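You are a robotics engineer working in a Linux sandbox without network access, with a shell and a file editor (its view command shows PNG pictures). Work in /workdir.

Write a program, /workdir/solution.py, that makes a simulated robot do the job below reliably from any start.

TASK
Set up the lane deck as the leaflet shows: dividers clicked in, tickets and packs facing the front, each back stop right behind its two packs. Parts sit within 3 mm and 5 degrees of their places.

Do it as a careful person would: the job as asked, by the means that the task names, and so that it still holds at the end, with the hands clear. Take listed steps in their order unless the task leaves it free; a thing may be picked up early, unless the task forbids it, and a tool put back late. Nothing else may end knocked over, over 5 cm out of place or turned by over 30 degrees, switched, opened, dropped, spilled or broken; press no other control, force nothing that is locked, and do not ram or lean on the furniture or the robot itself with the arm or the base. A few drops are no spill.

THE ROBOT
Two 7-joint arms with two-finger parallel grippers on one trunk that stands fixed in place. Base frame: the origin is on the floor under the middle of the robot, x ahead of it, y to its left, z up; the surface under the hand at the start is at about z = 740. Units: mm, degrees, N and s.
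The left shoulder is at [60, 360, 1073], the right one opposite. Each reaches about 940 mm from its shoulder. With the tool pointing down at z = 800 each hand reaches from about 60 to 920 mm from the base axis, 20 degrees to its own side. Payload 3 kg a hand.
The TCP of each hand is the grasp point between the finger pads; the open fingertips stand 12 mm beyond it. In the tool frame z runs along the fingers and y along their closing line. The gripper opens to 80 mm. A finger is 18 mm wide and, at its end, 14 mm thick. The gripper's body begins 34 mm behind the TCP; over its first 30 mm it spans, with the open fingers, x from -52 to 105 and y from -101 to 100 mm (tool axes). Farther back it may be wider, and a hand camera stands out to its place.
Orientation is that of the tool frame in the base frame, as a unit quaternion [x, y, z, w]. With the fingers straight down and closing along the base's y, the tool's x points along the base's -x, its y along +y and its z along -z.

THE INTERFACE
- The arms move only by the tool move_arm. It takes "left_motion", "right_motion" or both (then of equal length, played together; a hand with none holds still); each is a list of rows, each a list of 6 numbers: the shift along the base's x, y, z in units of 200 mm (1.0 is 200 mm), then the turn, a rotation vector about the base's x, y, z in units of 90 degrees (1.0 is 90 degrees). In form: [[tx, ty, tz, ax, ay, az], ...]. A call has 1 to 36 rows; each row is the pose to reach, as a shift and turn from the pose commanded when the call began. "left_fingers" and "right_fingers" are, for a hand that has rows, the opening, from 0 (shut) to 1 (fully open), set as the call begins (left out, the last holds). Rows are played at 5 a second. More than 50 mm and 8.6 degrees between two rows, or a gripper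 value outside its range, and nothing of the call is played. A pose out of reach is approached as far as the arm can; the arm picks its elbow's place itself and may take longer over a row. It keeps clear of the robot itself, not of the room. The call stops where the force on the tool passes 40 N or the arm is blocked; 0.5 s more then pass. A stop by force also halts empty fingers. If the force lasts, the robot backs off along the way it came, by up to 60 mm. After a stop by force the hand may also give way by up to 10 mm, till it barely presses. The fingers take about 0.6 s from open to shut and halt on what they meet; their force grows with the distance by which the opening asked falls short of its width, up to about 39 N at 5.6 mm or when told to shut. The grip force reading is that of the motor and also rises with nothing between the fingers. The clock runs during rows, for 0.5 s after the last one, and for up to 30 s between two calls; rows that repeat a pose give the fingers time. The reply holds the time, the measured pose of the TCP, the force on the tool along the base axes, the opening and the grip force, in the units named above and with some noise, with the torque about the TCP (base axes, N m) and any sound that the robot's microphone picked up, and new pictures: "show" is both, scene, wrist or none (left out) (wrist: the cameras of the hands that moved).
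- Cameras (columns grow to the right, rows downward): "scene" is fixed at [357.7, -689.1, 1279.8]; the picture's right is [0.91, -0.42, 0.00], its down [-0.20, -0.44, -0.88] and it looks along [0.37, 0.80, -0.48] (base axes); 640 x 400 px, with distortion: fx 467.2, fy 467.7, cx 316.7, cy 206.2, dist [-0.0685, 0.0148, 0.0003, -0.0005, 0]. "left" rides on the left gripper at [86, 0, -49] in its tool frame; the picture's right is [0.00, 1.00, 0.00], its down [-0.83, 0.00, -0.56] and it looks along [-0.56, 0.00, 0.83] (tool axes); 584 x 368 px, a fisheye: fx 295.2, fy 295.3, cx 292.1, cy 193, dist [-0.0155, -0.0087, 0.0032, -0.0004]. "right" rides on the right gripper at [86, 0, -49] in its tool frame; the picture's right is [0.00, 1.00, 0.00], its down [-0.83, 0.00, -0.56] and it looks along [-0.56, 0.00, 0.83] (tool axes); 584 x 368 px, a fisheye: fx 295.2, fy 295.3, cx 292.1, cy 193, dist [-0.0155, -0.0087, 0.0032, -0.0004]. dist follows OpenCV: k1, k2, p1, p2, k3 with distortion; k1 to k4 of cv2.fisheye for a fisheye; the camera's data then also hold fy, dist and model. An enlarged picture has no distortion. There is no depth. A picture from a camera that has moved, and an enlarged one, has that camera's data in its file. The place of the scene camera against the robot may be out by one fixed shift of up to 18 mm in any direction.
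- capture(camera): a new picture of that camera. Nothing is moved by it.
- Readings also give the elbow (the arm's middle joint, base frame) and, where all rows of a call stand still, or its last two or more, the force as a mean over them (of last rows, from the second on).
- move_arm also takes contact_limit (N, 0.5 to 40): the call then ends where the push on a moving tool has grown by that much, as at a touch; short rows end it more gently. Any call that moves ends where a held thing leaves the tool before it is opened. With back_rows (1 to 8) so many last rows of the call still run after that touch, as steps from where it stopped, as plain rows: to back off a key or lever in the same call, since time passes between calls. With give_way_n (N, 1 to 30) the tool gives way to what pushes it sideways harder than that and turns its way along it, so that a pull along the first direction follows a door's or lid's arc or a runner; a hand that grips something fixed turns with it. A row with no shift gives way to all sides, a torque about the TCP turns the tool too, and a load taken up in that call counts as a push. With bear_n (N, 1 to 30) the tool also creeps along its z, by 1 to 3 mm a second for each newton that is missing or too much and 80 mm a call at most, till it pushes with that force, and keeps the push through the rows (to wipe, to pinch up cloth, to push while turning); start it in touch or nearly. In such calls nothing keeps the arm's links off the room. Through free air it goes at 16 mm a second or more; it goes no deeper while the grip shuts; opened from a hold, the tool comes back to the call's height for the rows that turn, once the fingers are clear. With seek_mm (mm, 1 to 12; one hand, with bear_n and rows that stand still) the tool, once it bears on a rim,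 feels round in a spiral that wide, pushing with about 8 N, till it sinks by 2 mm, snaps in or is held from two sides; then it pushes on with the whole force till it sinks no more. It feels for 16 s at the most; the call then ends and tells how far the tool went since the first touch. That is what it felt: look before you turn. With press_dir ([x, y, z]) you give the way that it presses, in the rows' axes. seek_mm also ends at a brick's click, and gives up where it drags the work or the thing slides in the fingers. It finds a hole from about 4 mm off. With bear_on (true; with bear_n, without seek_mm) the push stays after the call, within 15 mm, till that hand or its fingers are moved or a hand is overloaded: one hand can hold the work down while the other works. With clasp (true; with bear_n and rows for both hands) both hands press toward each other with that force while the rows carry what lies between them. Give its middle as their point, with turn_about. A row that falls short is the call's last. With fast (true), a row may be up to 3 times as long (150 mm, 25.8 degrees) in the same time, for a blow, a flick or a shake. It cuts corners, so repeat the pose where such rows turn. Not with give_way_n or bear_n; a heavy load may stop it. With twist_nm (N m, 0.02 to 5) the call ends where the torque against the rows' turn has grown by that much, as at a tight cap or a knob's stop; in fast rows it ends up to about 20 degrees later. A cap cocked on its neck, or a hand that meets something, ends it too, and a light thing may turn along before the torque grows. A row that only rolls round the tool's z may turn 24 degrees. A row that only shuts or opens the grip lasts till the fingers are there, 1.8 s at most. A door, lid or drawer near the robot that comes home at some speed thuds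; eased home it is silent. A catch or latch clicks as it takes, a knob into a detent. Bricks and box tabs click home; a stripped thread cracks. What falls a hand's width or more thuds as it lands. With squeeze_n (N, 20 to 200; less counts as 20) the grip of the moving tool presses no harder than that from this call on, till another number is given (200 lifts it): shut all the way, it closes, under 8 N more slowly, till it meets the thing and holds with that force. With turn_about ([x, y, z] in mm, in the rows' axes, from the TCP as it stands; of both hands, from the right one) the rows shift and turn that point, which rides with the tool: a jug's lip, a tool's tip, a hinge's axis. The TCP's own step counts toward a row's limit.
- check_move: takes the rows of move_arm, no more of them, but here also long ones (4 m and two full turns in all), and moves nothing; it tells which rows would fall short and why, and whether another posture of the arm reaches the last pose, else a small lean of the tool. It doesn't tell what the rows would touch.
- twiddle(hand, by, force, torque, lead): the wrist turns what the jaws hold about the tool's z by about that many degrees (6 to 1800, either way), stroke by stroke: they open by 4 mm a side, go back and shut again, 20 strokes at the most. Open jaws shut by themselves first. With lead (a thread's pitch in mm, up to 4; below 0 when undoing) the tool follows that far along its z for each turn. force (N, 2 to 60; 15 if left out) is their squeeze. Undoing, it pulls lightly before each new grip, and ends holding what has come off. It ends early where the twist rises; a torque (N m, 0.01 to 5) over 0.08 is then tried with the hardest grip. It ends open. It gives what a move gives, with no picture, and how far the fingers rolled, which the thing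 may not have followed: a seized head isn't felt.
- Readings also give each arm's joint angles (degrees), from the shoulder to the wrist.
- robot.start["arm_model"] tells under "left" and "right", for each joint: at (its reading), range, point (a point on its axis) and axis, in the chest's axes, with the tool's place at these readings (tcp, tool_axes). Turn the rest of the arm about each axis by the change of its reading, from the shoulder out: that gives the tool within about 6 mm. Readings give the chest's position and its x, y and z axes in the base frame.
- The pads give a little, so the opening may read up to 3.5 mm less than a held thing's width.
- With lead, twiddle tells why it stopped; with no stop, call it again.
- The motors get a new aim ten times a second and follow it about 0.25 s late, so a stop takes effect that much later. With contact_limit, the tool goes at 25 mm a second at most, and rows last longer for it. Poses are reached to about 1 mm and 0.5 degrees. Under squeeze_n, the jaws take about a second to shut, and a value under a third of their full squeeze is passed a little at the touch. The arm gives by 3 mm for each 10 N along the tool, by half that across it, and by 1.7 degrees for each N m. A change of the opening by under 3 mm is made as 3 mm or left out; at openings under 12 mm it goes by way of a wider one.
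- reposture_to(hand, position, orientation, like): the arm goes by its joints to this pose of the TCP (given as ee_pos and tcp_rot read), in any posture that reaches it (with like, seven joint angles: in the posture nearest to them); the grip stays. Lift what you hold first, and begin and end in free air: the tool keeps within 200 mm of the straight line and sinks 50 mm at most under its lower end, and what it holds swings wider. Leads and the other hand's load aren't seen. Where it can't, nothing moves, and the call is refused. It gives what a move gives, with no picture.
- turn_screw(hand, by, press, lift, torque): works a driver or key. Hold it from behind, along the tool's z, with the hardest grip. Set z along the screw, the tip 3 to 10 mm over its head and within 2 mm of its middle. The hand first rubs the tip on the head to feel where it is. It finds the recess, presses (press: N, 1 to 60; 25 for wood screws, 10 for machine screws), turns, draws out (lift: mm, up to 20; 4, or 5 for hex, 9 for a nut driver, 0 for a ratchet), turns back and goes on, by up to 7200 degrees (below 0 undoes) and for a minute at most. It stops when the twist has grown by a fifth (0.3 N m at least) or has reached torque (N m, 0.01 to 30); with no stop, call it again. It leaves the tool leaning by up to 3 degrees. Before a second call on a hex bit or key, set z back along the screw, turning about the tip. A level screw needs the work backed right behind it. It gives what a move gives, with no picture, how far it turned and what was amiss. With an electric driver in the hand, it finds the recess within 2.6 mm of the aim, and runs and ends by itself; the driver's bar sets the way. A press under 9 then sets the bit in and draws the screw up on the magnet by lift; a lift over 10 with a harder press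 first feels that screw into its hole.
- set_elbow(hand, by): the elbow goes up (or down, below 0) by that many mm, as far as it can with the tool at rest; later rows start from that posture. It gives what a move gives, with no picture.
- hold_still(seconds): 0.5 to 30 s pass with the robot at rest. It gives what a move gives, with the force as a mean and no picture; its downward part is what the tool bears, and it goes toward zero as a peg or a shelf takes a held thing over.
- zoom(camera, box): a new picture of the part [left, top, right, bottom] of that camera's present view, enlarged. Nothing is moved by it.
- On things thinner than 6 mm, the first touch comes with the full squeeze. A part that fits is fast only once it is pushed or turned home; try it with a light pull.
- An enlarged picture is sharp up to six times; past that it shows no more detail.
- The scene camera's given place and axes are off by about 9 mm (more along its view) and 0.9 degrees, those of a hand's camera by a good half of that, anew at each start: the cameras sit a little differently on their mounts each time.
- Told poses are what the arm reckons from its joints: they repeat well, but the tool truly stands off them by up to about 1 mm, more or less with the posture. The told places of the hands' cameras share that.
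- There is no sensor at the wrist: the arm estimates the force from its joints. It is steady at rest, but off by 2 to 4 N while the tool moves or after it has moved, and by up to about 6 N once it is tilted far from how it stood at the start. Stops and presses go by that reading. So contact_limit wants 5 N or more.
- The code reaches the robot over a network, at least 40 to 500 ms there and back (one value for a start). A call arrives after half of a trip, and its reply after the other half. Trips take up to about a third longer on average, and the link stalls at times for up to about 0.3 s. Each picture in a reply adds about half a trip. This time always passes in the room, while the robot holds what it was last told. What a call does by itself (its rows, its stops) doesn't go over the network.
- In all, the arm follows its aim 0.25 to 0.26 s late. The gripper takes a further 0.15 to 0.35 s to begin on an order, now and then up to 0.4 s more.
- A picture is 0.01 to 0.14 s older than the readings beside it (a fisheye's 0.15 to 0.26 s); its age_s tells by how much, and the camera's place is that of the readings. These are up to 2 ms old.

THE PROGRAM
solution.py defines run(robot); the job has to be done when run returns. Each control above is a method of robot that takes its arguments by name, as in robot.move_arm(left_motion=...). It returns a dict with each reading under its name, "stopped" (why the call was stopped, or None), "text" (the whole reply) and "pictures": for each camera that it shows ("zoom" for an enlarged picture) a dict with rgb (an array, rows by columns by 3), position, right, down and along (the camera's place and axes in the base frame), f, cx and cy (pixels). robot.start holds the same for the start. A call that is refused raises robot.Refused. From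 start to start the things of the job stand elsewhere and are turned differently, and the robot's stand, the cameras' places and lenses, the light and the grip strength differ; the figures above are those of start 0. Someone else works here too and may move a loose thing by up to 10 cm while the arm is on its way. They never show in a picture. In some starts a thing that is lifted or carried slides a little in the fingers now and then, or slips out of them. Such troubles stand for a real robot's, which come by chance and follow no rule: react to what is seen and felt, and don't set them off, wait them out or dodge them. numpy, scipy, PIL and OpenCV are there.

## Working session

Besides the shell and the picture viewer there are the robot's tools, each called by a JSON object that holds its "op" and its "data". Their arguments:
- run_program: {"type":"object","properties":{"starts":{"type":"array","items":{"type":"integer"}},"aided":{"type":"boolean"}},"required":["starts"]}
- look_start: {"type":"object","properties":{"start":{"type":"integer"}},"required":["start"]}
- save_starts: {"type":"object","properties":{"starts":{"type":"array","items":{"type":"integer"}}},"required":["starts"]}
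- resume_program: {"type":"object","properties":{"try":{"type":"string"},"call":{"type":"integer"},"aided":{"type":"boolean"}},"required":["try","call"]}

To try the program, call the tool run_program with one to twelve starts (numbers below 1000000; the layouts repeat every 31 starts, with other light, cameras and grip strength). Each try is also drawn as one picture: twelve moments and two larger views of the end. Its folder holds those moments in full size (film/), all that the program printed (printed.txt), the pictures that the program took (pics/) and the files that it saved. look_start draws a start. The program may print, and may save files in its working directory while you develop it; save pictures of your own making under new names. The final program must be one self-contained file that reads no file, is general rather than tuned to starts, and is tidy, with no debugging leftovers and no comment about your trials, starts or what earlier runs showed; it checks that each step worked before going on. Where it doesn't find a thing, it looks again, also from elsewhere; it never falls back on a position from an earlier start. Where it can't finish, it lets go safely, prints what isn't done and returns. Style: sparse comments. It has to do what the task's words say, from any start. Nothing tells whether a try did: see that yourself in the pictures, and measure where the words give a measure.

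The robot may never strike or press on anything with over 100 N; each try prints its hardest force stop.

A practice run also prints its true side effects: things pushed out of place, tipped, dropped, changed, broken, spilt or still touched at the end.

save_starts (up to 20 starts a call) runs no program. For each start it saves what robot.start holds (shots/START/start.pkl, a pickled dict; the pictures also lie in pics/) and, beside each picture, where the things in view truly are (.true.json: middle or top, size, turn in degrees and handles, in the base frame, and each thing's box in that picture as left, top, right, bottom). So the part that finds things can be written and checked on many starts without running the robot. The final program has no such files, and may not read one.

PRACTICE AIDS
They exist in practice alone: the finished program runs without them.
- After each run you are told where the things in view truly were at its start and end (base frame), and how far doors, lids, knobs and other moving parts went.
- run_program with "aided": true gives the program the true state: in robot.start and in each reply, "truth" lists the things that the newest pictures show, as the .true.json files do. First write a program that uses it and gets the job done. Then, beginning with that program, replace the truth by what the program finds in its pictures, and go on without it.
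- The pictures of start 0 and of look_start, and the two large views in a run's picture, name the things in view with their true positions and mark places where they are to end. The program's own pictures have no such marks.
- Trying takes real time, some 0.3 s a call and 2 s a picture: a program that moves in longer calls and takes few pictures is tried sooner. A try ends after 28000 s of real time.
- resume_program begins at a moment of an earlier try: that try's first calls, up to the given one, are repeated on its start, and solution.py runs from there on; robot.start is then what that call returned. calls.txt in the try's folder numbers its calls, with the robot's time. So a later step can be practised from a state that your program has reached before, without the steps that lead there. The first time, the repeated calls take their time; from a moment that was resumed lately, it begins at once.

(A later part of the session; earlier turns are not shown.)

```bash
cd /workdir && sed -n 1,420p src/f_job.py
```

```text
# ---------------------------------------------------------------- the job

# Yaw, slant and distance of the left hand's views; the right hand's are mirrored.
DECK_VIEWS = ((-90, 34, 290), (-135, 40, 300), (45, 34, 290), (0, 50, 260), (0, 15, 300))
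ROUND_VIEWS = ((0, 18, 400), (-45, 42, 420), (-95, 36, 400))
CLOSE_VIEWS = ((40, 35, 300), (-15, 12, 300), (-20, 45, 300), (-80, 40, 300), (-140, 30, 300))
IN_HAND = (6.0, 0.8, 6.0, 1.0, 8.0, 1.0)
HIGH, LOW = 68.0, 9.0
ROOM, PUSH_ROOM = 20.0, 19.0


class Job:
    def __init__(self, robot):
        self.robot, self.bench = robot, Bench()
        self.hands = left, right = Hand(robot, "left"), Hand(robot, "right")
        left.other, right.other = right, left
        self.shunned, self.drawn = {}, np.zeros(3)

    # ---- getting about

    def route(self, hand, goal, opening):
        """Waypoints to a goal that keep clear of everything known, or None."""
        bench, other = self.bench, hand.other
        solids, arm = bench.solids() + KEEP_OUT + [TABLE], other.arm + [other.load.bulk] if other.held else other.arm

        def leeway(T):
            posture = hand.posture(T)
            return np.array([bench.room(T, opening, solids, hand.held, ROOM),
                             bench.room(T, opening, arm, hand.held, ROOM + 15.0) - 15.0,
                             clearance(posture.forearm, arm + [bench.leaflet.solid], ROOM),
                             min(posture.margin, 0.0) + ROOM])

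        def free(start, end, least=ROOM):
            poses = hand.path(start, end, 24.0)
            return all(np.all(leeway(T) > least - 1.5) for T in poses[::4] + poses)

        def exits(T, least):
            ways = [0 * Z] + [length * unit(way) for length in (40, 90, 150, 230) for way in (
                Z, -T[:3, 2], Z - X, -X, hand.sign * Y, hand.sign * Y + Z, hand.sign * Y - X)]
            clear = (shift(*way) @ T for way in ways if leeway(shift(*way) @ T).min() > ROOM - 1.5)
            return [U for U in clear if free(T, U, least)]

        start = hand.pose
        first, last = leeway(start) - [0, 3, 6, 8], leeway(goal) - [0, 3, 6, 8]
        if last[0] < 0.5 or last[1:3].min() < (-15.0 if other.held else 5.0):
            return None
        if min(first[0], last[0]) >= ROOM and free(start, goal):
            return [goal]
        routes = [[a, b, goal] for a, b in product(exits(start, first), exits(goal, last))]
        routes.sort(key=lambda route: np.linalg.norm(np.diff([T[:3, 3] for T in [start] + route], axis=0), axis=1).sum())
        for a, b, _ in routes[:150] + routes[150::5]:
            if free(a, b):
                return [T for T, end in ((a, start), (b, goal)) if apart(T, end)[0] > 1.0] + [goal]
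        return None

    def travel(self, hand, goal, opening=None):
        if max(apart(hand.pose, goal)) < 0.8 and (opening is None or abs(opening - hand.gap) < 2.0):
            return
        width = max(hand.gap, opening or 0.0)
        route = self.route(hand, goal, width)
        if not route and not hand.other.held and goal is not hand.home:
            self.retire(hand.other)
            route = self.route(hand, goal, width)
        if not route:
            raise Trouble(f"the {hand.side} hand finds no free way")
        stopped = hand.move(*route, step=28.0 if hand.held else 42.0, opening=opening)
        distance, angle = apart(hand.pose, goal)
        if hand.reply["stopped"]:
            raise Trouble(f"the {hand.side} hand met something on its way", hand.pose[:3, 3])
        if stopped or distance > 5.0 or angle > 3.0:
            hand.unwind()
            raise Trouble(f"the {hand.side} hand did not get there")

    def retire(self, hand):
        if apart(hand.pose, hand.home)[0] > 20.0:
            self.travel(hand, hand.home)

    def nearer(self, point):
        return min(self.hands, key=lambda hand: np.linalg.norm(hand.shoulder - point))

    def face(self, hand, thing, busy=()):
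        """Takes a camera to where it sees a thing's side well; busy: the other hand's tool poses to come."""
        busy = [solid for T in busy for solid in ((gripper(round(hand.other.gap)), T), hand.other.posture(T).forearm)]
        screens = self.bench.screens(thing) + busy
        solids = self.bench.solids() + KEEP_OUT + [TABLE]
        points = carry(thing.pose, thing.kind.shape.point[::3])
        stations = product((240, 310, 370), range(0, 360, 15), (25, 45, 60))
        rated = []
        for T in [hand.pose] + [hand.viewpoint(thing.middle, *station) for station in stations]:
            camera = T @ hand.mount
            sight = carry(inv(camera), thing.middle)
            aside = hand.sign * (T[1, 3] - thing.middle[1]) > 90.0 or not busy
            if aside and unit(sight)[2] > 0.95 and hand.posture(T).margin > 18.0:
                square = min(abs(unit(camera[:3, 3] - thing.middle) @ thing.pose[:3, 1]), 0.7)
                shown = 1.0 - hidden(camera[:3, 3], points, screens).mean()
                cost = sight[2] / 1500 + apart(hand.pose, T)[0] / 4000 + apart(hand.pose, T)[1] / 1500
                rated.append((shown * (0.4 + square) - cost, T))
        for _, T in sorted(rated, key=lambda entry: -entry[0]):
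            if self.bench.room(T, 80, solids) > 25.0 and self.bench.room(T, 80, busy, enough=50.0) > 45.0 \
                    and clearance(hand.posture(T).forearm, busy) > 25.0 and (not busy or self.route(hand, T, 80)):
                return self.travel(hand, T, 80)
        raise Trouble(f"the {hand.side} hand finds no view of the {thing}")

    # ---- looking

    def tour(self, hand, target, stations, points=None):
        views = []
        for yaw, slant, distance in stations:
            T = hand.viewpoint(target, distance, yaw * hand.sign, slant)
            if hand.strain(T) < 3.0 and self.bench.room(T, 80, self.bench.solids() + KEEP_OUT) > 20.0:
                self.travel(hand, T, 80)
                views.append(hand.look(points))
        return views

    def begin(self):
        """Finds the deck and the leaflet, and works out how the cameras sit on their mounts."""
        bench = self.bench
        views = [View(self.robot.start["pictures"][hand.side], hand, [hand.solid]) for hand in self.hands]
        for aside in (150, 0, 300, None):
            bench.find_leaflet(views)
            deck, match = max((spot([view], shift(640, 0, TABLE_Z + DECK_HEIGHT), RIMS, (180, 260), range(-21, 22, 3))
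                               for view in views), key=lambda entry: entry[1])
            if match > 0.4:
                break
            if aside is None:
                raise Trouble("the deck is not to be seen")
            for hand in self.hands:
                views += self.tour(hand, (640, aside * hand.sign, 760), ROUND_VIEWS[:1])
        bench.deck, views = deck, []
        for hand in self.hands:
            self.retire(hand.other)
            views += self.tour(hand, deck[:3, 3], DECK_VIEWS, carry(deck, box((-95, 85), (-155, 155), (0,))))
        bench.deck = calibrate(views, deck)

    def survey(self, leaning=False):
        views = []
        for hand in self.hands:
            self.retire(hand.other)
            views += self.tour(hand, (690, self.bench.deck[1, 3] + 260 * hand.sign, 760), ROUND_VIEWS)
        self.bench.track_deck(views, spans=(0, 20, 120))
        if not self.bench.things:
            self.bench.find_leaflet(views)
        self.bench.take_stock(views, (360, -600), (1010, 620), leaning)

    def search(self, point):
        """Looks round a point from all sides, and over the whole bench if anything is still missing."""
        hand, point = self.nearer(point), np.r_[point[:2], TABLE_Z + 30]
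        self.retire(hand.other)
        views = self.tour(hand, point, CLOSE_VIEWS)
        if len(views) > 1:
            if np.linalg.norm(point - self.bench.deck[:3, 3]) < 150.0:
                self.bench.track_deck(views, spans=(0, 20, 120))
            self.bench.take_stock(views, point[:2] - 190, point[:2] + 190, leaning=True)
        if any(self.bench.missing(sort) for sort in SORTS):
            self.survey(leaning=True)

    def examine(self, thing):
        """Makes sure of where a loose thing is and which way round."""
        hand = self.nearer(thing.middle)
        self.face(hand, thing)
        views = [hand.look(thing.corners(20))]
        if not self.bench.confirm(thing, views, NEAR, (6, 4, 2), SLIDES, fit_any_way):
            self.bench.things.remove(thing)
            raise Trouble(f"the {thing} is not where it was", thing.middle)

    def inspect(self, hand, views, turned=False):
        """Measures how a thing sits in the hand."""
        screens = self.bench.screens()
        slips = [shift(x) for x in SLIDES[:5]] + [turn(y=angle) for angle in (-15, 15, -30, 30, -45, 45, -60, 60)]
        guesses = [hand.held.moved(hand.pose @ slip @ hand.held.pose) for slip in slips + [shift(z=10)]]
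        load, support = best_fit(fit_any_way if turned else fit, guesses, views, IN_HAND, (9, 6, 3, 1.5),
                                 screens, hand.pose)
        if support < 0.35:
            raise Trouble(f"the {load} does not show well in the hand")
        hand.held.pose = inv(hand.pose) @ load.pose

    # ---- planning

    def landing(self, place):
        """Where a thing is let go; a rear pack is set down farther back, to leave room for a finger."""
        rear = place in STEPS[3]
        return place.moved(self.bench.deck @ shift(x=PUSH_ROOM * rear) @ place.pose)

    def place_cost(self, hand, grip, place):
        return min(self.bench.put_cost(hand, way, grip) for way in self.landing(place).ways())

    def onward(self, hand, grip, place):
        """The penalty for what follows a grip, and the other hand's grip if the thing has to change hands."""
        cost = self.place_cost(hand, grip, place)
        if cost < np.inf:
            return cost, None
        if stands(place.kind, grip):
            return 10.0, None
        best = (40.0, None)
        for taking in GRIPS[place.kind]:
            cost = 12.0 + taking.cost + self.shunned.get((hand.other, taking), 0.0)
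            if cost < best[0] and taking.width < 30.0:
                cost += min(self.place_cost(hand.other, taking, place), 8.0 if stands(place.kind, taking) else 16.0)
                room = room_between(grip, taking) if cost < best[0] else 0.0
                if room > 3.0:
                    cost += (10.0 - room) / 2.0 + meeting(hand, grip, taking)[0]
                    best = min(best, (cost, taking), key=lambda entry: entry[0])
        return best

    def plan(self, thing, place):
        """The cheapest way to take a thing for a place: penalty, hand and grip."""
        options = []
        for hand, grip in product(self.hands, GRIPS[thing.kind]):
            if (thing.pose @ grip.pose)[2, 2] < -0.65:
                T, taken = reach_for(thing, grip)
                options.append((hand.strain(T) + taken.cost + self.shunned.get((hand, grip), 0.0), hand, grip, T, taken))
        best, tries = (np.inf, None, None), 0
        for least, hand, grip, T, taken in sorted(options, key=lambda entry: entry[0]):
            if least >= best[0] or tries > 24:
                break
            cost = self.bench.pick_cost(hand, thing, T, taken)[0] + self.shunned.get((hand, grip), 0.0)
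            if cost < best[0]:
                cost, tries = cost + self.onward(hand, taken, place)[0], tries + 1
                best = min(best, (cost, hand, grip), key=lambda entry: entry[0])
        return best

    # ---- handling

    def take(self, hand, thing, grip):
        hand.shut(20 if thing.kind is PACK else 200)
        if not hand.grips(grip.width):
            hand.open(grip.openings[1])
            return False
        hand.held, hand.width = thing.moved(inv(grip.pose)), grip.width
        return True

    def grasp(self, hand, thing, grip):
        bench = self.bench
        self.shunned[hand, grip] = self.shunned.get((hand, grip), 0.0) + 2.0
        T, taken = reach_for(thing, grip)
        self.travel(hand, T @ shift(z=-BACK_OFF), bench.pick_cost(hand, thing, T, taken)[1])
        if not bench.confirm(thing, [hand.look()], NEAR, (5, 3, 2), SLIDES):
            bench.things.remove(thing)
            raise Trouble(f"the {thing} is not where it was", thing.middle)
        T, taken = reach_for(thing, grip)
        if hand.creep(T @ shift(z=-BACK_OFF + 15), T) > 3.5 or not self.take(hand, thing, taken):
            hand.move(T @ shift(z=-BACK_OFF), step=12.0)
            raise Trouble(f"the {hand.side} hand missed the {thing}", thing.middle)
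        bench.things.remove(thing)

    def pick(self, thing, place):
        self.examine(thing)
        _, hand, grip = self.plan(thing, place)
        if not hand:
            raise Trouble(f"no hand can get at the {thing}", thing.middle)
        self.grasp(hand, thing, grip)
        hand.move(shift(z=15) @ hand.pose, step=5.0)
        hand.move(shift(z=30) @ hand.pose, step=12.0)
        return hand

    def rack_way(self):
        """How to slide the rack: nearer while parts in it are out of reach, and back once none is."""
        bench, parts = self.bench, self.bench.racked()
        hand = self.nearer(bench.rack.middle)
        solids = [(DECK, bench.deck), bench.leaflet.solid] + [thing.bulk for thing in bench.things if thing not in parts]

        def spare(way):
            return min(max(hand.spare(shift(*way) @ part.pose @ grip.pose) for grip in GRIPS[part.kind] if grip.cost < 1.5)
                       for part in parts)

        def free(way):
            return all(clearance((RACK.shape, shift(*way * share) @ bench.rack.pose), solids) > 6.0 for share in (0.5, 1))

        if np.linalg.norm(self.drawn) > 12.0:
            shares = (1.0, 0.8, 0.6) if len(parts) == 1 else (1.0,)
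            return next((way for way in np.outer(shares, -self.drawn) if spare(way) > 14.0 and free(way)), None)
        if spare(np.zeros(3)) > 14.0:
            return None
        toward = heading(hand.shoulder - bench.rack.middle)
        ways = [carry(turn(z=toward + angle), (length, 0, 0)) for length in range(20, 121, 10) for angle in (0, -25, 25, -50, 50)]
        return max(filter(free, ways), key=lambda way: min(spare(way), 25.0), default=None)

    def slide_rack(self, way):
        """Slides the rack over the table, holding it by the nearest part that stands in it."""
        bench, hand = self.bench, self.nearer(self.bench.rack.middle)
        thing = min(bench.racked(), key=lambda part: np.linalg.norm(part.middle - hand.shoulder))
        self.examine(thing)
        cost, grip = min(((bench.pick_cost(hand, thing, thing.pose @ grip.pose, grip)[0]
                           + hand.strain(shift(*way) @ thing.pose @ grip.pose), grip)
                          for grip in GRIPS[thing.kind] if grip.cost < 3.0), key=lambda entry: entry[0])
        if cost == np.inf:
            raise Trouble("the rack is out of reach", thing.middle)
        self.grasp(hand, thing, grip)
        start = hand.pose
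        hand.creep(shift(*way) @ start, limit=10.0)
        way = (hand.pose - start)[:3, 3] * [1, 1, 0]
        for part in bench.racked() + [bench.rack]:
            part.pose = shift(*way) @ part.pose
        self.drawn = self.drawn + way
        self.let_go(hand)

    def let_go(self, hand):
        thing = hand.load
        hand.open(Grip(None, hand.width).release)
        self.bench.things.append(thing)
        hand.move(hand.pose @ shift(z=-25), hand.pose @ shift(z=-BACK_OFF), step=12.0)
        return thing

    def hand_over(self, giver, taking):
        taker, giving = giver.other, Grip(inv(giver.held.pose), giver.width)
        solids = self.bench.solids() + KEEP_OUT + [TABLE]
        self.shunned[taker, taking] = self.shunned.get((taker, taking), 0.0) + 1.0
        for rise in range(0, 170, 20):
            pose = shift(z=rise) @ meeting(giver, giving, taking)[1]
            if min(self.bench.room(pose @ giving.pose, 80, solids, giver.held),
                   self.bench.room(pose @ taking.pose, 80, solids)) > 25.0:
                break
        self.travel(giver, pose @ giving.pose)
        self.travel(taker, pose @ taking.pose @ shift(z=-100), taking.openings[1])
        self.inspect(giver, [giver.look(), taker.look()])
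        if room_between(Grip(inv(giver.held.pose), giver.width), taking) < 1.0:
            raise Trouble(f"the {giver.held} sits askew in the hand")
        T = giver.load.pose @ taking.pose
        taker.move(T @ shift(z=-65), step=15.0)
        if taker.creep(T) > 3.0 or not self.take(taker, giver.held, taking):
            taker.move(T @ shift(z=-100), step=15.0)
            raise Trouble(f"the {taker.side} hand missed the {giver.held}")
        giver.open(giving.release + 6)
        giver.move(giver.pose @ shift(z=-100), step=15.0)
        return taker

    def put_down(self, hand, place=None):
        """Sets what a hand holds on a free part of the table, upright if the grip allows."""
        bench, grip, load = self.bench, Grip(inv(hand.held.pose), hand.width), hand.load
        rolls = [0] if stands(load.kind, grip) else [r * s for r in load.kind.rests for s in (1, -1) if r] + [180]
        roll = min(rolls, key=lambda r: (turn(x=r) @ grip.pose)[2, 2])
        spots = [load.moved(shift(x, y) @ turn(z=yaw) @ turn(x=roll)).lowered(TABLE_Z)
                 for x, y, yaw in product(range(440, 700, 40), range(-360, 361, 40), range(0, 360, 45))]
        best, tries = (np.inf, None), 0
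        for spot_ in sorted(spots, key=lambda s: np.linalg.norm(s.middle - load.middle) + 200 * hand.strain(s.pose @ grip.pose)):
            T = spot_.pose @ grip.pose
            if hand.strain(T) < 2.0 and clearance(spot_.bulk, bench.solids(), 50.0) > 45.0 \
                    and bench.room(T, grip.release + 10, bench.solids()) > 10.0:
                cost, tries = self.plan(spot_, place)[0] if place else 0.0, tries + 1
                best = min(best, (min(cost, 99.0), spot_), key=lambda entry: entry[0])
                if cost < 5.0 or tries > 15:
                    break
        if not best[1]:
            raise Trouble(f"there is no room to put the {load} down")
        T = best[1].pose @ grip.pose
        self.travel(hand, shift(z=45) @ T)
        hand.creep(shift(z=-4) @ T, limit=6.0)
        thing = self.let_go(hand)
        thing.pose = best[1].pose

    def gauge(self, hand, turned=False):
        """Measures the deck and the held thing together, with both hands' cameras."""
        load = hand.load
        below = load.moved(at_height(load.pose, self.bench.deck[2, 3]))
        views = [hand.look(), hand.other.look(np.vstack([load.corners(12), below.corners(35)]))]
        self.bench.track_deck(views, [load.solid])
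        self.inspect(hand, views, turned)

    def insert(self, hand, place):
        """Brings the held thing to its place; gives False if its grip turns out not to allow that."""
        bench = self.bench

        def aim(height):
            grip = Grip(inv(hand.held.pose), hand.width)
            way = min(self.landing(place).ways(), key=lambda way: bench.put_cost(hand, way, grip))
            return shift(z=bench.deck[2, 3] + height - way.pose[2, 3]) @ way.pose @ grip.pose

        def height():
            return hand.load.pose[2, 3] - bench.deck[2, 3]

        seat = place.pose[2, 3]
        hover = hand.held.moved(aim(LOW + 15) @ hand.held.pose)
        self.travel(hand, aim(HIGH))
        self.face(hand.other, hover, [aim(z) for z in (seat, LOW, HIGH)])
        self.gauge(hand, turned=True)
        if self.place_cost(hand, Grip(inv(hand.held.pose), hand.width), place) == np.inf:
            return False
        self.travel(hand, aim(HIGH))
        if place.kind is PACK:
            hand.creep(aim(HIGH - 10), aim(seat - 2.0), limit=6.0)
            if height() < seat + 4.0:
                return True
        elif hand.creep(aim(HIGH - 10), aim(LOW)) < 3.0:
            for nudge in ((0, 0), (0, 0), (0.8, 0), (-0.8, 0), (0, 0.7), (0, -0.7)):
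                for _ in range(3):
                    self.gauge(hand)
                    distance, angle = apart(hand.pose, aim(LOW))
                    hand.move(aim(LOW), step=5.0)
                    if distance < 1.5 and angle < 1.0:
                        break
                aside = shift(*hand.load.pose[:3, :2] @ nudge)
                hand.creep(aside @ aim(LOW - 3), aside @ aim(seat - 1.0))
                if height() < seat + 5.5:
                    return True
                hand.move(shift(z=LOW - height()) @ hand.pose, step=5.0)
        hand.move(shift(z=HIGH - height()) @ hand.pose, step=10.0)
        raise Trouble(f"the {place} does not go into its place")

    def click(self, hand):
        """Pushes straight down, harder and harder, until a catch is heard to take; then eases off."""
        sunk = 0.0
        while "snap" not in hand.heard and np.linalg.norm(hand.force) < 36.0 and sunk < 28.0:
            step = 3.0 if hand.force[2] < 12.0 else 2.0 if hand.force[2] < 24.0 else 1.2
            if hand.play([shift(z=-step) @ hand.pose] * 2):
                return "snap" in hand.heard
            sunk += step
        heard = "snap" in hand.heard
        if sunk > 3.0:
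            hand.play([shift(z=sunk - 3.0) @ hand.pose] * 2)
        return heard

    def deliver(self, hand, place):
        for _ in range(4):
            grip = Grip(inv(hand.held.pose), hand.width)
            cost, taking = self.onward(hand, grip, place)
            if taking:
                hand = self.hand_over(hand, taking)
            elif cost >= 10.0:
```

```bash
cd /workdir && sed -n 420,570p src/f_job.py; cat dev_rec.py
```

```text
            elif cost >= 10.0:
                break
            elif self.insert(hand, place):
                clicked = place.kind is DIVIDER and self.click(hand)
                thing = self.let_go(hand)
                thing.clicked = clicked
                return self.check(hand, thing, place)
        self.put_down(hand, place)

    def check(self, hand, thing, place):
        """Looks at a thing that was just handled, and notes if it sits in its place."""
        bench = self.bench
        views = [hand.look(), hand.other.look(thing.corners(35))]
        bench.track_deck(views)
        if not bench.confirm(thing, views, (2.0, 2.0, 1.5, 2.0, 2.0, 2.0), (4, 2.5, 1.5)):
            bench.things.remove(thing)
            raise Trouble(f"the {thing} does not show in its place", thing.middle)
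        way, angle = bench.offset(thing, place)
        if thing.kind is PACK:
            thing.place = place if np.linalg.norm(way) < 2.5 and angle < 4.0 else None
        elif np.abs(way).max() < 2.5 + thing.clicked and angle < 4.0 and (thing.clicked or thing.kind is not DIVIDER):
            thing.place, thing.pose = place, bench.target(place).pose

    def poke(self, thing, place, poses, opening):
        """Brings the better placed hand, empty, above the first of its choice of tool poses."""
        bench = self.bench
        solids = bench.solids(thing) + KEEP_OUT
        options = [(hand.strain(T, shift(z=BACK_OFF) @ T) + apart(hand.pose, T)[0] / 200, hand, T)
                   for hand, T in product(self.hands, poses) if bench.room(T, opening, solids) > 0.5]
        cost, hand, T = min(options, key=lambda entry: entry[0], default=(np.inf, None, None))
        if cost == np.inf:
            raise Trouble(f"no hand can get at the {thing}", thing.middle)
        self.travel(hand, shift(z=BACK_OFF) @ T, opening)
        self.face(hand.other, thing, [T, hand.pose])
        return hand, T

    def press(self, thing, place):
        """Clicks in a divider that stands in its groove."""
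        top = self.bench.target(place).pose @ shift(z=DIVIDER.height + TIP)
        hand, T = self.poke(thing, place, [top @ tool((0, 0, 0), yaw) for yaw in (90, -90)], 0)
        hand.creep(shift(z=20) @ T, shift(z=-2) @ T)
        home = hand.pose[2, 3] - T[2, 3] < 3.0
        heard = home and self.click(hand)
        hand.move(shift(z=BACK_OFF) @ T, step=15.0)
        # One that takes the hardest push without a sound had clicked already.
        thing.clicked = heard or home
        self.check(hand, thing, place)

    def push(self, thing, place):
        """Pushes a pack forward to its place with the sides of the fingers."""
        bench = self.bench
        end = place.pose[:3, 3] + [PACK.bulk.corners[:, 1].max() + 9.0, 0.0, 26.0]
        touch = end + bench.offset(thing, place)[0] * [1.0, 0.7, 0.0]
        hand, T = self.poke(thing, place, [bench.deck @ tool(touch + 7.0 * X, 0.0)], 22)
        if hand.creep(shift(z=35) @ T, T) < 3.0:
            hand.creep(bench.deck @ tool(touch, 0.0), bench.deck @ tool(end, 0.0), limit=9.0)
            thing.pose = bench.deck @ shift(*(carry(inv(bench.deck), hand.pose[:3, 3]) - end) * X) @ place.pose
        back = shift(*5.0 * bench.deck[:3, 0]) @ hand.pose
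        hand.move(back, at_height(back, T[2, 3] + BACK_OFF), step=12.0)
        self.check(hand, thing, place)

    # ---- the whole

    def advance(self, places):
        """Does one more thing towards filling the open places of a step."""
        bench = self.bench
        for hand in self.hands:
            if hand.held:
                fitting = [place for place in places if (place.kind, place.colour) == (hand.held.kind, hand.held.colour)]
                return self.deliver(hand, fitting[0]) if fitting else self.put_down(hand)
        for place in places:
            for thing in bench.stock(place):
                (x, y, z), angle = bench.offset(thing, place)
                if thing.place or abs(y) > 5.0 or abs(z) > 4.0:
                    continue
                if place.kind is DIVIDER and abs(x) < 3.0 and angle < 4.0:
                    return self.press(thing, place)
                if np.linalg.norm([x, y, z]) < 2.5 and angle < 4.0:
                    thing.place = place
                    return None
                if place.kind is PACK and 0.0 < x < 50.0 and angle < 15.0:
                    return self.push(thing, place)
        if any(thing.kind is places[0].kind for thing in bench.racked()):
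            way = self.rack_way()
            if way is not None:
                return self.slide_rack(way)
        thing, place = self.choose(places)
        return self.deliver(self.pick(thing, place), place)

    def choose(self, places):
        """The easiest thing to place next; lying things go first, and stops from the far end of the rack."""
        options = []
        for number, place in enumerate(places[:1] if places[0].kind in (DIVIDER, STOP) else places):
            for thing in self.bench.stock(place):
                if not thing.place:
                    urge = 25.0 * (not thing.upright) + 0.1 * thing.middle[0] * (thing.kind is STOP)
                    options.append((min(self.plan(thing, place)[0], 99.0) + 0.5 * number - urge, thing, place))
        if not options:
            raise Trouble(f"the {places[0]} is not to be found", self.bench.deck[:3, 3])
        return min(options, key=lambda entry: entry[0])[1:]

    def open_places(self):
        for step in STEPS:
            places = [place for place in step if not self.bench.seated(place)]
            if places:
                return places
        return []

    def work(self):
        self.begin()
        self.survey()
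        doubt, setbacks, done = None, 0, 0
        while setbacks < 9:
            setbacks += 1
            try:
                if doubt is not None and not any(hand.held for hand in self.hands):
                    point, doubt = doubt, None
                    self.search(point)
                if not self.open_places():
                    return
                self.advance(self.open_places())
            except (Trouble, self.robot.Refused) as trouble:
                print(trouble)
                doubt = getattr(trouble, "near", None) if doubt is None else doubt
            count = sum(map(self.bench.seated, PLACES))
            if count > done:
                done, setbacks, self.shunned = count, 0, {}

    def finish(self):
        for hand in self.hands:
            try:
                if hand.held:
                    self.put_down(hand)
                self.travel(hand, hand.home, 80)
            except (Trouble, self.robot.Refused) as trouble:
                print(trouble)


def run(robot):
    job = Job(robot)
    try:
        job.work()
    except (Trouble, robot.Refused) as trouble:
        print(trouble)
    job.finish()
    left = [str(place) for place in PLACES if not job.bench.seated(place)]
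    print("Not in place: " + ", ".join(left) if left else "The lane deck is set up.")


import pickle as _pk, time as _tm, traceback as _tb
np.set_printoptions(suppress=True, linewidth=190, precision=1)
REC=[]; STACK=[]; J=[None]; CALLS=[0]; STATES={}
def _p(*a): print('  '*len(STACK)+' '.join(str(x) for x in a),flush=True)
def _ser(t): return (t.kind.name,t.colour,t.pose.copy(),PLACES.index(t.place) if t.place else None,t.clicked) if t else None
def _state():
    b=J[0].bench
    return dict(deck=None if b.deck is None else b.deck.copy(),rack=_ser(b.rack),leaflet=_ser(b.leaflet),things=[_ser(t) for t in b.things],held=[_ser(h.held) for h in J[0].hands],skew=[h.skew.copy() for h in J[0].hands],drawn=J[0].drawn)
_look=Hand.look
def _rlook(self,points=None):
    v=_look(self,points); v.n=len(REC)
    pic=dict(v.picture); pic['rgb']=cv2.imencode('.png',pic['rgb'])[1]
    REC.append(dict(tag='/'.join(STACK),side=self.side,pic=pic,poses=[(h.pose.copy(),h.gap) for h in (self,self.other)],state=_state(),truth=TRUTH[0]))
    return v
Hand.look=_rlook
def _fmt(x):
    if isinstance(x,Hand): return x.side
    if isinstance(x,Thing): return f'<{x} {x.middle} h{heading(x.pose[:,0]):.0f} u{x.pose[2,2]:.2f}>'
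    if isinstance(x,Grip): return f'grip(w{x.width} at{x.pose[:3,3]} in{x.pose[:3,2]})'
    if isinstance(x,np.ndarray): return str(x if x.ndim==1 else x[:3,3])
    if isinstance(x,(list,tuple)) and x and isinstance(x[0],View): return 'views'+str([getattr(v,'n',-1) for v in x])
    return str(x)[:40] if not isinstance(x,list) else ''
def _wrap(cls,name,show=True,after=None,before=None):
    f=getattr(cls,name)
    def g(self,*a,**k):
        if show: _p(name,*map(_fmt,a),f't={max(h.reply["time_s"] for h in J[0].hands):.0f}')
        memo=before(self,*a,**k) if before else None
        STACK.append(name)
        try:
            r=f(self,*a,**k)
            if after: after(self,r,memo,*a,**k)
            return r
        finally: STACK.pop()
    setattr(cls,name,g)
TRUTH=[None]
def _terr(t,h=None):
    c=[x for x in TRUTH[0] or [] if t.kind.name.split()[-1] in x['name']]
    if not c: return ''
    x=min(c,key=lambda x:np.linalg.norm(x['centre']-t.middle))
    return f"ERR {t.middle-x['centre']} y{(heading(t.pose[:,0])-90*(t.kind is DIVIDER)-x['yaw']+90)%180-90:.1f} tilt{x['tilt']}"
def _d(A,B): T=inv(A)@B; return np.r_[T[:3,3],rotvec(T)]
_fit=fit; LAST=[0]
def fit(*a,**k):
    r=_fit(*a,**k); LAST[0]=r[1]; return r
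_bf=best_fit; BF=[0]
def best_fit(*a,**k):
    r=_bf(*a,**k); BF[0]=r[1]; return r
_reg=register
def register(views,*a,**k):
    r=_reg(views,*a,**k); LAST.append(round(r[1],2)); return r
for n in 'begin pick slide_rack hand_over put_down insert press push search grasp'.split(): _wrap(Job,n)
def _stock(s,r,m,*a,**k):
    for t in s.things:
        if not t.place: _p(_fmt(t))
    _p('rack',_fmt(s.rack),'missing',[str(x) for x in SORTS if s.missing(x)],'seated',sum(bool(t.place) for t in s.things))
_wrap(Bench,'take_stock',after=_stock)
_wrap(Job,'survey'); _wrap(Job,'examine',False); _wrap(Job,'gauge',False)
_wrap(Job,'click',False,lambda s,r,m,h:_p('click',r))
_wrap(Job,'check',False,lambda s,r,m,h,t,p:_p('CHECK',t,*np.round(np.r_[s.bench.offset(t,p)],1),'seated' if t.place else 'NOT SEATED'))
_wrap(Job,'inspect',False,lambda s,r,m,h,v,*a,**k:_p('inspect',_fmt(v),_d(m,h.held.pose),round(BF[0],2),_terr(h.load,h)),lambda s,h,*a,**k:h.held.pose.copy())
_wrap(Bench,'confirm',False,lambda s,r,m,t,v,*a,**k:(not r or 'take_stock' not in STACK) and _p('confirm',t,_fmt(v),r,_d(m,t.pose),round(BF[0],2),_terr(t)),lambda s,t,*a,**k:t.pose.copy())
_wrap(Bench,'track_deck',False,lambda s,r,m,v,*a,**k:_p('deck',_d(m,s.deck)[[0,1,5]],LAST[-1],[round(float(np.linalg.norm(x.nudge[:3])),1) for x in v]),lambda s,*a,**k:s.deck.copy())
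_play=Hand.play
def _rplay(self,poses,opening=None,**o):
    try: return _play(self,poses,opening,**o)
    finally:
        r=self.reply
        if r['stopped'] or r.get('heard') or 'click' in STACK or (apart(self.pose,poses[-1])[0]>2.5):
            _p('~',self.side,(r['stopped'] or '')[:70],r.get('heard',''),'short',round(apart(self.pose,poses[-1])[0],1),'F',r[self.side+'_contact_force'],'gap',self.gap)
Hand.play=_rplay
_init=Job.__init__
class _Rob:
    def __init__(s,r): s._r=r
    def __getattr__(s,n):
        f=getattr(s._r,n)
        if n in('capture','zoom','move_arm'):
            def g(**k):
                r=f(**k)
                if r.get('truth') and n!='move_arm': TRUTH[0]=r['truth']
                return r
            return g
        return f
def _rinit(self,robot): _init(self,_Rob(robot)); J[0]=self
Job.__init__=_rinit
_run=run
def run(robot):
    t0=_tm.time()
    try: (globals().get('dev') or _run)(robot)
    except Exception: print(_tb.format_exc())
    _pk.dump(REC,open('rec.pkl','wb'))
    print('real',round(_tm.time()-t0),'sim',max(h.reply['time_s'] for h in J[0].hands),'looks',len(REC))
```

```bash
cd /workdir && cat src/b1_shapes.py
```

```text
# ---------------------------------------------------------------- shapes

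def box(x, y, z):
    return np.array([[a, b, c] for a in x for b in y for c in z], float)


def plate(half, thick, low, high, radii):
    """An upright plate along x whose two top corners are rounded."""
    profile = [(-half, low), (half, low)]
    for side, r in zip((-1, 1), radii):
        profile += [(side * (half - r + r * np.cos(a)), high - r + r * np.sin(a))
                    for a in np.linspace(0, np.pi / 2, 5)]
    return np.array([[x, y, z] for x, z in profile for y in (-thick / 2, thick / 2)])


def mirrored(points):
    return np.unique([[a * x, b * y, z] for x, y, z in points for a in (-1, 1) for b in (-1, 1)], axis=0)


class Shape:
    """A union of convex pieces, with its edges cut into short lengths.

    rims: lines that stand in for the edges of the last piece, a thin sheet in the xz plane.
    """

    def __init__(self, *pieces, step=4.0, rims=()):
        self.pieces, self.planes = pieces, []
        edges = []

        def add(a, b, one, other):
            n = max(1, int(round(np.linalg.norm(b - a) / step)))
            edges.extend([*(a + (m + 0.5) * (b - a) / n), *(b - a) / n, *one, *other, number] for m in range(n))

        for number, points in enumerate(pieces):
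            hull = ConvexHull(points)
            self.planes.append(np.unique(hull.equations.round(5), axis=0))
            for i, k in np.ndindex(hull.neighbors.shape) if points is not pieces[-1] or not rims else ():
                one, other = hull.equations[[i, hull.neighbors[i, k]], :3]
                if hull.neighbors[i, k] > i and one @ other < 0.9999:
                    add(*points[np.delete(hull.simplices[i], k)], one, other)
        for rim in rims:
            for a, b in zip(rim, rim[1:]):
                out = 1e-4 * np.cross(Y, b - a)
                add(a, b, out + Y, out - Y)
        edges = np.array(edges)
        self.point, self.run, self.one, self.other = (edges[:, k:k + 3] for k in (0, 3, 6, 9))
        self.piece = edges[:, 12].astype(int)
        self.corners = np.vstack(pieces)
        self.middle = (self.corners.min(0) + self.corners.max(0)) / 2
        self.radius = np.linalg.norm(self.corners - self.middle, axis=1).max()
        self.skin = np.vstack([self.point, self.corners])

    def depth(self, points):
        """Distance of points from the shape (a lower bound); below zero inside."""
        return np.min([(points @ p[:, :3].T + p[:, 3]).max(1) for p in self.planes], axis=0)

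    def crossed(self, eye, points, reach=1.0, grown=0.0, skip=None):
        """Whether the sight lines from the eye to reach times as far as the points meet the shape."""
        hit = np.zeros(len(points), bool)
        for number, planes in enumerate(self.planes):
            height = planes[:, :3] @ eye + planes[:, 3] - grown
            if height.max() <= 0:
                continue
            rate = (points - eye) @ planes[:, :3].T
            t = -height / np.where(np.abs(rate) < 1e-9, 1e-9, rate)
            enter = np.where(rate < 0, t, 0.0).max(1)
            leave = np.where(rate >= 0, t, reach).min(1)
            hit |= (enter < np.minimum(leave, reach)) & (True if skip is None else skip != number)
        return hit


class Kind:
    """A sort of thing. Its frame: x along it, z up from its foot; its front looks along -y.

    rests: rolls about x at which it stays on a table. prints: white patches as (y, x, x, z, z).
    bridge: half the widest gap in its colour. bulk: the room that it takes up, if not its shape.
    """

    def __init__(self, name, shape, rests=(0,), rough=0.15, prints=(), bridge=0.0, bulk=None):
        self.name, self.shape, self.bulk = name, shape, bulk or shape
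        self.rests, self.rough, self.prints, self.bridge = rests, rough, prints, bridge
        self.half, _, self.height = self.bulk.corners.max(0)
        inner = shape.point - shape.middle
        inner = np.vstack([inner - np.clip(inner, -2.0, 2.0), 0.5 * inner])
        probes = [np.zeros(3)]
        while len(probes) < 28:
            probes.append(inner[np.linalg.norm(inner[:, None] - probes, axis=2).min(1).argmax()])
        self.probes = np.array(probes)


def pouch(*seals):
    """A pack with the wavy rims of its two seals, each given by its span of z and its x and y from the foot up."""
    rims = []
    for span, x, y in seals:
        rim, inward = np.c_[x, y, np.linspace(*span, len(x))], 5.0 * np.sign(x[0]) * X
        rim = np.vstack([rim[0] * [1, 0.6, 1] - inward, rim, rim[-1] * [1, 0.6, 1] - inward])
        rims.append(rim if x[0] > 0 else rim[::-1])
    return Shape(*PACK.shape.pieces, step=3.3, rims=rims)


DIVIDER = Kind("divider", Shape(box((-58.7, 58.7), (-7, 7), (0, 9.5)), plate(58.7, 3, 9.5, 51, (10, 20))), (0, 97, -97))
FENCE = Kind("price fence", Shape(box((-36, 36), (-2, 2), (0, 40))), (90,), prints=[(-2, -22, 22, 19, 34)], bridge=9.0)
STOP = Kind("back stop", Shape(plate(23, 3, 11, 84, (14, 14)), box((-15, 15), (-1.5, 1.5), (0, 11))), (90,))
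PACK = Kind("pack", Shape(mirrored([(17.5, 4.5, 0), (17, 11.5, 8), (16, 11.3, 43.5), (16, 4.5, 54.5),
                                    (23.5, 8, 12), (23.5, 8, 45.5), (28, 1.5, 4.5), (27, 1.5, 47)]),
                          box((-33.5, 33.5), (-0.8, 0.8), (0, 56))), (0, 90), rough=0.9,
            prints=[(-11.5, -20, 20, 27, 47), (-11.5, 8, 20, 10, 20), (11.5, -20, -2, 9, 23)], bridge=11.0,
            bulk=Shape(box((-36, 36), (-13, 13), (0, 56))))
POUCHES = {
    "green": pouch(((-0.3, 55.6), (-35.7, -32.8, -34.1, -34.6, -32.5, -34.2, -37), (1.3, 0.8, -2, -1.4, 1.4, 0.7, -2)),
                   ((-0.2, 53.9), (33.2, 34.7, 33, 32.3, 33.5, 34.5, 33.3), (2.4, 1.6, -1.4, -0.3, 1.8, 2.2, -0.7))),
    "orange": pouch(((-0.5, 54.2), (-34.7, -32.8, -34.3, -33.6, -31.6, -34.3, -36.2), (1.7, 3, 2.4, 4.6, 8.2, 7.2, 0)),
                    ((-1, 55.8), (33.2, 34, 34.3, 31.2, 33.2, 34.9, 33.5), (5.3, 7.4, 2.2, -1, 2.6, 5, 3.3))),
    "violet": pouch(((-0.5, 55), (-33.6, -33.9, -34.5, -32.5, -32.5, -35.3, -34.3), (3, -0.5, -1.6, 1.6, 3.5, 1.2, 1)),
                    ((-0.4, 54), (35.9, 35, 32, 33, 34.7, 32.9, 34.3), (1.2, -1.6, -2.1, 0.5, 0.6, -2.3, -1.3)))}
RACK = Kind("rack", Shape(box((-94.5, 94.5), (-56, 56), (0, 16)), step=6.0), rough=0.4, bridge=28.0)
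RACK_SLOTS = [(x, y, 6.0) for x in (-46.0, 64.0) for y in (-40.0, 0.0, 40.0)]
LEAFLET = Kind("leaflet", Shape(np.array([[x, y, z] for x in (-212, 212) for y, z in ((0, 0), (143, 264), (143, 0))]),
                                step=12.0), rough=0.8)

# The deck's frame: x to the back, y to the left, z up from the floor of its lanes.
DECK_HEIGHT = 28.0
DECK = Shape(box((-61, 66), (-136, 136), (-DECK_HEIGHT, -0.5)), box((-75, -61), (-136, 136), (-DECK_HEIGHT, 3.5)),
             step=8.0)
GROOVES = (-120.0, -40.0, 40.0, 120.0)
LANES = {"green": 80.0, "orange": 0.0, "violet": -80.0}
FENCE_X, PACK_X, STOP_X = -68.0, (-46.0, -18.0), 0.0


def hole_rims():
    """Rims of the deck's holes: point, run, and direction away from the hole."""
    holes = [(0.0, y, -0.4, 59.8, 7.5) for y in GROOVES]
    for y in LANES.values():
        holes += [(STOP_X, y, -0.4, 2.25, 15.55), (STOP_X + 28, y, -0.4, 2.25, 15.55), (FENCE_X, y, 3.6, 2.75, 36.7)]
    rims = []
    for x, y, z, *halves in holes:
        for axis in (0, 1):
            out, run = np.eye(3)[axis], np.eye(3)[1 - axis]
            span = max(halves[1 - axis] - 1.5, 1.0)
            n = int(np.ceil(span / 5.0))
            for side in ((1,) if halves[axis] > 50 else (-1, 1)):
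                for k in range(n):
                    point = [x, y, z] + side * halves[axis] * out + ((2 * k + 1) / n - 1) * span * run
                    rims.append([*point, *(2 * span / n * run), *(side * out)])
    return np.array(rims)


RIMS = hole_rims()
LEAFLET_EDGE = np.array([[x, 0, 0, 10, 0, 0, 0, 1, 0] for x in range(-205, 206, 10)], float)


@lru_cache(maxsize=None)
def gripper(gap):
    """The hand in its tool frame."""
    pieces = [box((-20, 20), (-101, 101), (-105, -34)), box((-50, 50), (-50, 50), (-230, -95)),
              box((82, 118), (-17, 17), (-76, -33)), box((20, 82), (-8, 8), (-110, -55)),
              box((-54, -20), (-17, 17), (-95, -42))]
    for side in (-1, 1):
        inner = side * gap / 2
        pad = box((-9, 9), (inner, inner + side * 14.5), (-7, TIP))
        shank = np.vstack([box((-9, 9), (inner + side * 6, inner + side * 14.5), (-7,)),
                           box((-11, 11), (inner + side * 14, inner + side * 27), (-24, -34))])
        pieces += [pad, shank]
    return Shape(*pieces, step=6.0)


def clearance(solid, others, enough=30.0):
    """Least distance from a solid, a (shape, pose) pair, to the others; below zero where they overlap."""
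    shape, back = solid[0], inv(solid[1])
    for other, pose in others:
        T = back @ pose
        if shape.depth(carry(T, other.middle[None]))[0] - other.radius < enough:
            enough = min(enough, shape.depth(carry(T, other.skin)).min(), other.depth(carry(inv(T), shape.skin)).min())
    return enough


def hidden(eye, points, solids, grown=1.0):
    hit = np.zeros(len(points), bool)
    for shape, pose in solids:
        back = inv(pose)
        start, ends = carry(back, eye), carry(back, points)
        if np.linalg.norm(np.cross(unit(ends - start), shape.middle - start), axis=1).min(initial=1e9) < shape.radius:
            hit |= shape.crossed(start, ends, 0.995, grown)
    return hit
```

```bash
cd /workdir && wc runs/019_start47/printed.txt && tail -n 110 runs/019_start47/printed.txt | cut -c1-230
```

```text
  239  3094 16963 runs/019_start47/printed.txt
pick <orange price fence [809.3 410.1 766. ] h-69 u1.00> <orange price fence [-68.   0.  10.] h-90 u1.00> t=543
      confirm orange price fence views[64] True [ 1.5  0.4 -0.   0.   0.   0.1] 0.94 ERR [ 1.1 -0.1 -0. ] y0.4 tilt0
  grasp left <orange price fence [810.1 408.9 766. ] h-69 u1.00> grip(w4 at[ 0.  0. 31.] in[ 0.  0. -1.]) t=549
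      confirm orange price fence views[65] True [-0.5 -0.   0.  -0.  -0.  -0.1] 0.92 ERR [ 0.9  0.4 -0. ] y0.3 tilt0
insert left <orange price fence [-68.   0.  10.] h-90 u1.00> t=567
      deck [ 0.1  0.1 -0. ] 0.98 [0.1, 0.2]
      inspect views[66, 67] [-0.6  0.6 -0.6 -0.2 -0.1 -0.5] 0.61 ERR [ 1.1 -0.   0.3] y-0.1 tilt1
      deck [0.4 0.1 0.1] 0.89 [0.2, 0.1]
      inspect views[68, 69] [ 0.2  0.   0.9 -0.1  0.7  0. ] 0.69 ERR [ 0.4 -0.   0.3] y-0.1 tilt1
      deck [-0.2 -0.1 -0. ] 1.0 [0.1, 0.1]
      inspect views[70, 71] [-1.3  0.5 -0.8  0.2 -0.1  0.4] 0.69 ERR [ 0.6  1.7 -0.4] y0.3 tilt0
      deck [ 0.2  0.  -0. ] 1.0 [0.1, 0.1]
      inspect views[72, 73] [ 1.5 -0.4  0.2 -0.4 -0.2 -0.5] 0.71 ERR [0.4 0.1 0.3] y-0.3 tilt0
    deck [-0.3  0.2 -0.1] 0.98 [0.2, 0.2]
    confirm orange price fence views[74, 75] True [-0.8 -0.2 -1.  -0.7  0.1  0.2] 0.81 ERR [ 0.8  1.2 -0.7] y0.1 tilt1
  CHECK orange price fence 0.0 0.0 0.0 0.0 seated
pick <green price fence [771.9 395.8 766. ] h-69 u1.00> <green price fence [-68.  80.  10.] h-90 u1.00> t=602
      confirm green price fence views[76] True [ 1.6  3.7  0.  -0.  -0.  -0.2] 0.99 ERR [ 2.  -0.4 -0. ] y0.0 tilt3
  grasp left <green price fence [776.  395.6 766. ] h-69 u1.00> grip(w4 at[ 0.  0. 31.] in[ 0.  0. -1.]) t=608
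      confirm green price fence views[77] True [-1.1 -0.4 -0.  -0.   0.   0.6] 0.86 ERR [ 1.2  0.5 -0. ] y0.6 tilt3
insert left <green price fence [-68.  80.  10.] h-90 u1.00> t=626
      deck [ 0.1 -0.1  0.1] 0.98 [0.2, 0.2]
      inspect views[78, 79] [-0.8  1.   0.9 -0.2 -0.6 -0.2] 0.69 ERR [ 0.9  1.3 -0.6] y-0.1 tilt0
      deck [ 0.1  0.2 -0.1] 0.65 [0.1, 0.1]
      inspect views[80, 81] [ 1.1 -0.2  1.   0.3  0.9 -0.2] 0.77 ERR [1.  0.4 1.1] y-0.8 tilt1
      deck [-3.5  0.3 -0.1] 0.76 [0.0, 0.0]
      inspect views[82, 83] [ 0.1 -0.  -0.1  0.1 -0.5  0.1] 0.76 ERR [0.9 0.  0.3] y-0.2 tilt1
      deck [3.3 0.  0.1] 0.6 [0.0, 0.1]
      inspect views[84, 85] [-1.1  0.2 -1.   0.1  0.2  0.3] 0.71 ERR [ 1.4  1.3 -0. ] y0.1 tilt0
    deck [ 0.1 -0.5  0.2] 0.97 [0.0, 0.2]
    confirm green price fence views[86, 87] True [ 0.5 -0.3  0.1 -0.6  0.9 -0.2] 0.86 ERR [ 1.1 -0.7 -0.1] y0.3 tilt0
  CHECK green price fence 0.0 0.0 0.0 0.0 seated
pick <violet pack [738.5 -96.7 768. ] h-98 u1.00> <violet pack [-46. -80.  28.] h-90 u1.00> t=660
      confirm violet pack views[88] True [-0.5  0.3  0.  -0.   0.  -0.3] 0.98 ERR [1.8 0.8 0. ] y-0.4 tilt0
  grasp right <violet pack [738.8 -96.2 768. ] h-98 u1.00> grip(w26 at[ 0.  0. 47.] in[ 0.  0. -1.]) t=666
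      confirm violet pack views[89] True [-1.1 -0.4  0.   0.   0.  -0.5] 0.78 ERR [1.6 1.9 0. ] y-0.9 tilt0
insert right <violet pack [-46. -80.  28.] h-90 u1.00> t=685
      deck [-0.2 -0.2 -0.3] 1.0 [0.2, 0.3]
      inspect views[90, 91] [ 2.6  0.6  0.2  0.   0.3 -0.2] 0.85 ERR [ 0.3 -0.4  0.5] y0.1 tilt1
  ~ right stopped in row 21 (right hand): the force on the tool changed by as mu  short 2.3 F [2.5, 1.0, 0.6] gap 25.5
    deck [-0.1 -0.  -0. ] 1.0 [0.2, 0.3]
    confirm violet pack views[92, 93] True [-0.9 -0.4  0.6 -1.   0.3  0. ] 0.72 ERR [ 0.3 -0.2  0.6] y0.1 tilt0
  CHECK violet pack 0.2 0.9 0.9 1.1 seated
pick <orange pack [ 546.  -241.8  768. ] h-112 u1.00> <orange pack [-46.   0.  28.] h-90 u1.00> t=710
      confirm orange pack views[94] True [-0.3 -0.6  0.   0.   0.  -0.6] 0.91 ERR [0.6 0.7 0. ] y0.1 tilt0
  grasp right <orange pack [ 545.6 -241.3  768. ] h-113 u1.00> grip(w26 at[ 0.  0. 47.] in[ 0.  0. -1.]) t=715
      confirm orange pack views[95] True [ 2.2  1.  -0.  -0.  -0.  -1.2] 0.73 ERR [ 0.7 -1.7  0. ] y-1.2 tilt0
  ~ right stopped in row 5 (right hand): the held thing left the tool; the comma  short 2.2 F [0.3, 3.4, -2.4] gap 17.8
the orange pack slipped out of the right hand
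search [ 545.3 -242.8  810.8] t=733
  take_stock views[96, 97, 98, 99, 100] [ 355.3 -432.8] [735.3 -52.8] t=757
      confirm orange pack views[96, 97, 98, 99, 100] False [0. 0. 0. 0. 0. 0.] 0.0 ERR [ 0.1 78.9 -0.3] y-0.0 tilt0
      confirm orange pack views[96, 97, 98, 99, 100] False [0. 0. 0. 0. 0. 0.] 0.0 ERR [28.1 78.9 -0.3] y-0.0 tilt0
    <back stop [774.6 278.  788. ] h-68 u1.00>
    <back stop [811.5 293.7 788. ] h-70 u1.00>
    <back stop [850.1 305.7 788. ] h-70 u1.00>
    <violet pack [ 648.5 -272.3  768. ] h-77 u1.00>
    <orange pack [ 668.9 -111.3  768. ] h-61 u1.00>
    <green pack [ 720.6 -274.2  768. ] h-76 u1.00>
    <green pack [572.7 -92.5 768. ] h-87 u1.00>
    <orange pack [ 541.1 -249.5  768. ] h-93 u1.00>
    rack <rack [787.9 353.3 748. ] h-69 u1.00> missing [] seated 8
pick <orange pack [ 668.9 -111.3  768. ] h-61 u1.00> <orange pack [-46.   0.  28.] h-90 u1.00> t=757
      confirm orange pack views[101] True [-0.9  0.   0.   0.   0.   0.3] 0.93 ERR [1.4 0.5 0. ] y0.1 tilt0
  grasp left <orange pack [ 668.4 -110.5  768. ] h-61 u1.00> grip(w26 at[ 0.  0. 47.] in[ 0.  0. -1.]) t=766
      confirm orange pack views[102] True [ 0.7 -0.6  0.   0.  -0.  -0. ] 0.86 ERR [ 1.2 -0.4  0. ] y0.1 tilt0
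  ~ left stopped in row 6 (left hand): the held thing left the tool; the comman  short 0.2 F [-1.0, -1.6, 1.2] gap 17.5
the orange pack slipped out of the left hand
search [ 668.4 -111.   812.7] t=788
  take_stock views[103, 104, 105, 106, 107] [ 478.4 -301. ] [858.4  79. ] t=812
      confirm orange pack views[103, 104, 105, 106, 107] False [0. 0. 0. 0. 0. 0.] 0.0 ERR [ 0.1 78.9 -0.3] y-0.0 tilt0
      confirm orange pack views[103, 104, 105, 106, 107] False [0. 0. 0. 0. 0. 0.] 0.0 ERR [28.1 78.9 -0.3] y-0.0 tilt0
    <back stop [774.6 278.  788. ] h-68 u1.00>
    <back stop [811.5 293.7 788. ] h-70 u1.00>
    <back stop [850.1 305.7 788. ] h-70 u1.00>
    <violet pack [ 646.9 -271.9  768. ] h-78 u1.00>
    <green pack [ 719.7 -274.3  768. ] h-76 u1.00>
    <green pack [572.6 -92.6 768. ] h-87 u1.00>
    <orange pack [ 540.8 -249.3  768. ] h-93 u1.00>
    <orange pack [ 629.6 -142.5  751.5] h-61 u0.00>
    rack <rack [787.9 353.3 748. ] h-69 u1.00> missing [] seated 8
pick <orange pack [ 540.8 -249.3  768. ] h-93 u1.00> <orange pack [-46.   0.  28.] h-90 u1.00> t=812
      confirm orange pack views[108] True [-0.3 -0.6  0.  -0.   0.  -0.2] 0.94 ERR [ 0.2  0.  -0. ] y-0.2 tilt0
  grasp right <orange pack [ 540.2 -249.   768. ] h-93 u1.00> grip(w26 at[ 2.3  0.  47.3] in[ 0.3  0.  -1. ]) t=820
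      confirm orange pack views[109] True [-0.   0.7  0.   0.   0.   0.1] 0.78 ERR [ 0.9 -0.  -0. ] y-0.2 tilt0
insert right <orange pack [-46.   0.  28.] h-90 u1.00> t=839
  ~ right   short 96.5 F [1.8, 0.2, -2.6] gap 25.8
the right hand did not get there
insert right <orange pack [-46.   0.  28.] h-90 u1.00> t=846
  ~ right   short 95.8 F [0.1, -0.4, -1.8] gap 25.8
the right hand did not get there
insert right <orange pack [-46.   0.  28.] h-90 u1.00> t=848
  ~ right   short 97.0 F [2.6, 4.7, -2.6] gap 25.8
the right hand did not get there
insert right <orange pack [-46.   0.  28.] h-90 u1.00> t=850
  ~ right   short 96.9 F [2.7, 4.8, -2.5] gap 25.8
the right hand did not get there
insert right <orange pack [-46.   0.  28.] h-90 u1.00> t=853
  ~ right   short 96.9 F [2.6, 4.6, -2.7] gap 25.8
the right hand did not get there
insert right <orange pack [-46.   0.  28.] h-90 u1.00> t=856
  ~ right   short 96.9 F [2.7, 4.7, -2.6] gap 25.8
the right hand did not get there
insert right <orange pack [-46.   0.  28.] h-90 u1.00> t=858
  ~ right   short 96.9 F [2.7, 4.6, -2.8] gap 25.8
the right hand did not get there
put_down right t=862
  ~ right stopped in row 13 (right hand): the force on the tool changed by as mu  short 4.9 F [1.9, 2.0, -1.5] gap 25.8
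Not in place: orange pack, green pack, violet pack, orange pack, green pack, back stop, back stop, back stop
real 1136 sim 880.2 looks 110
```

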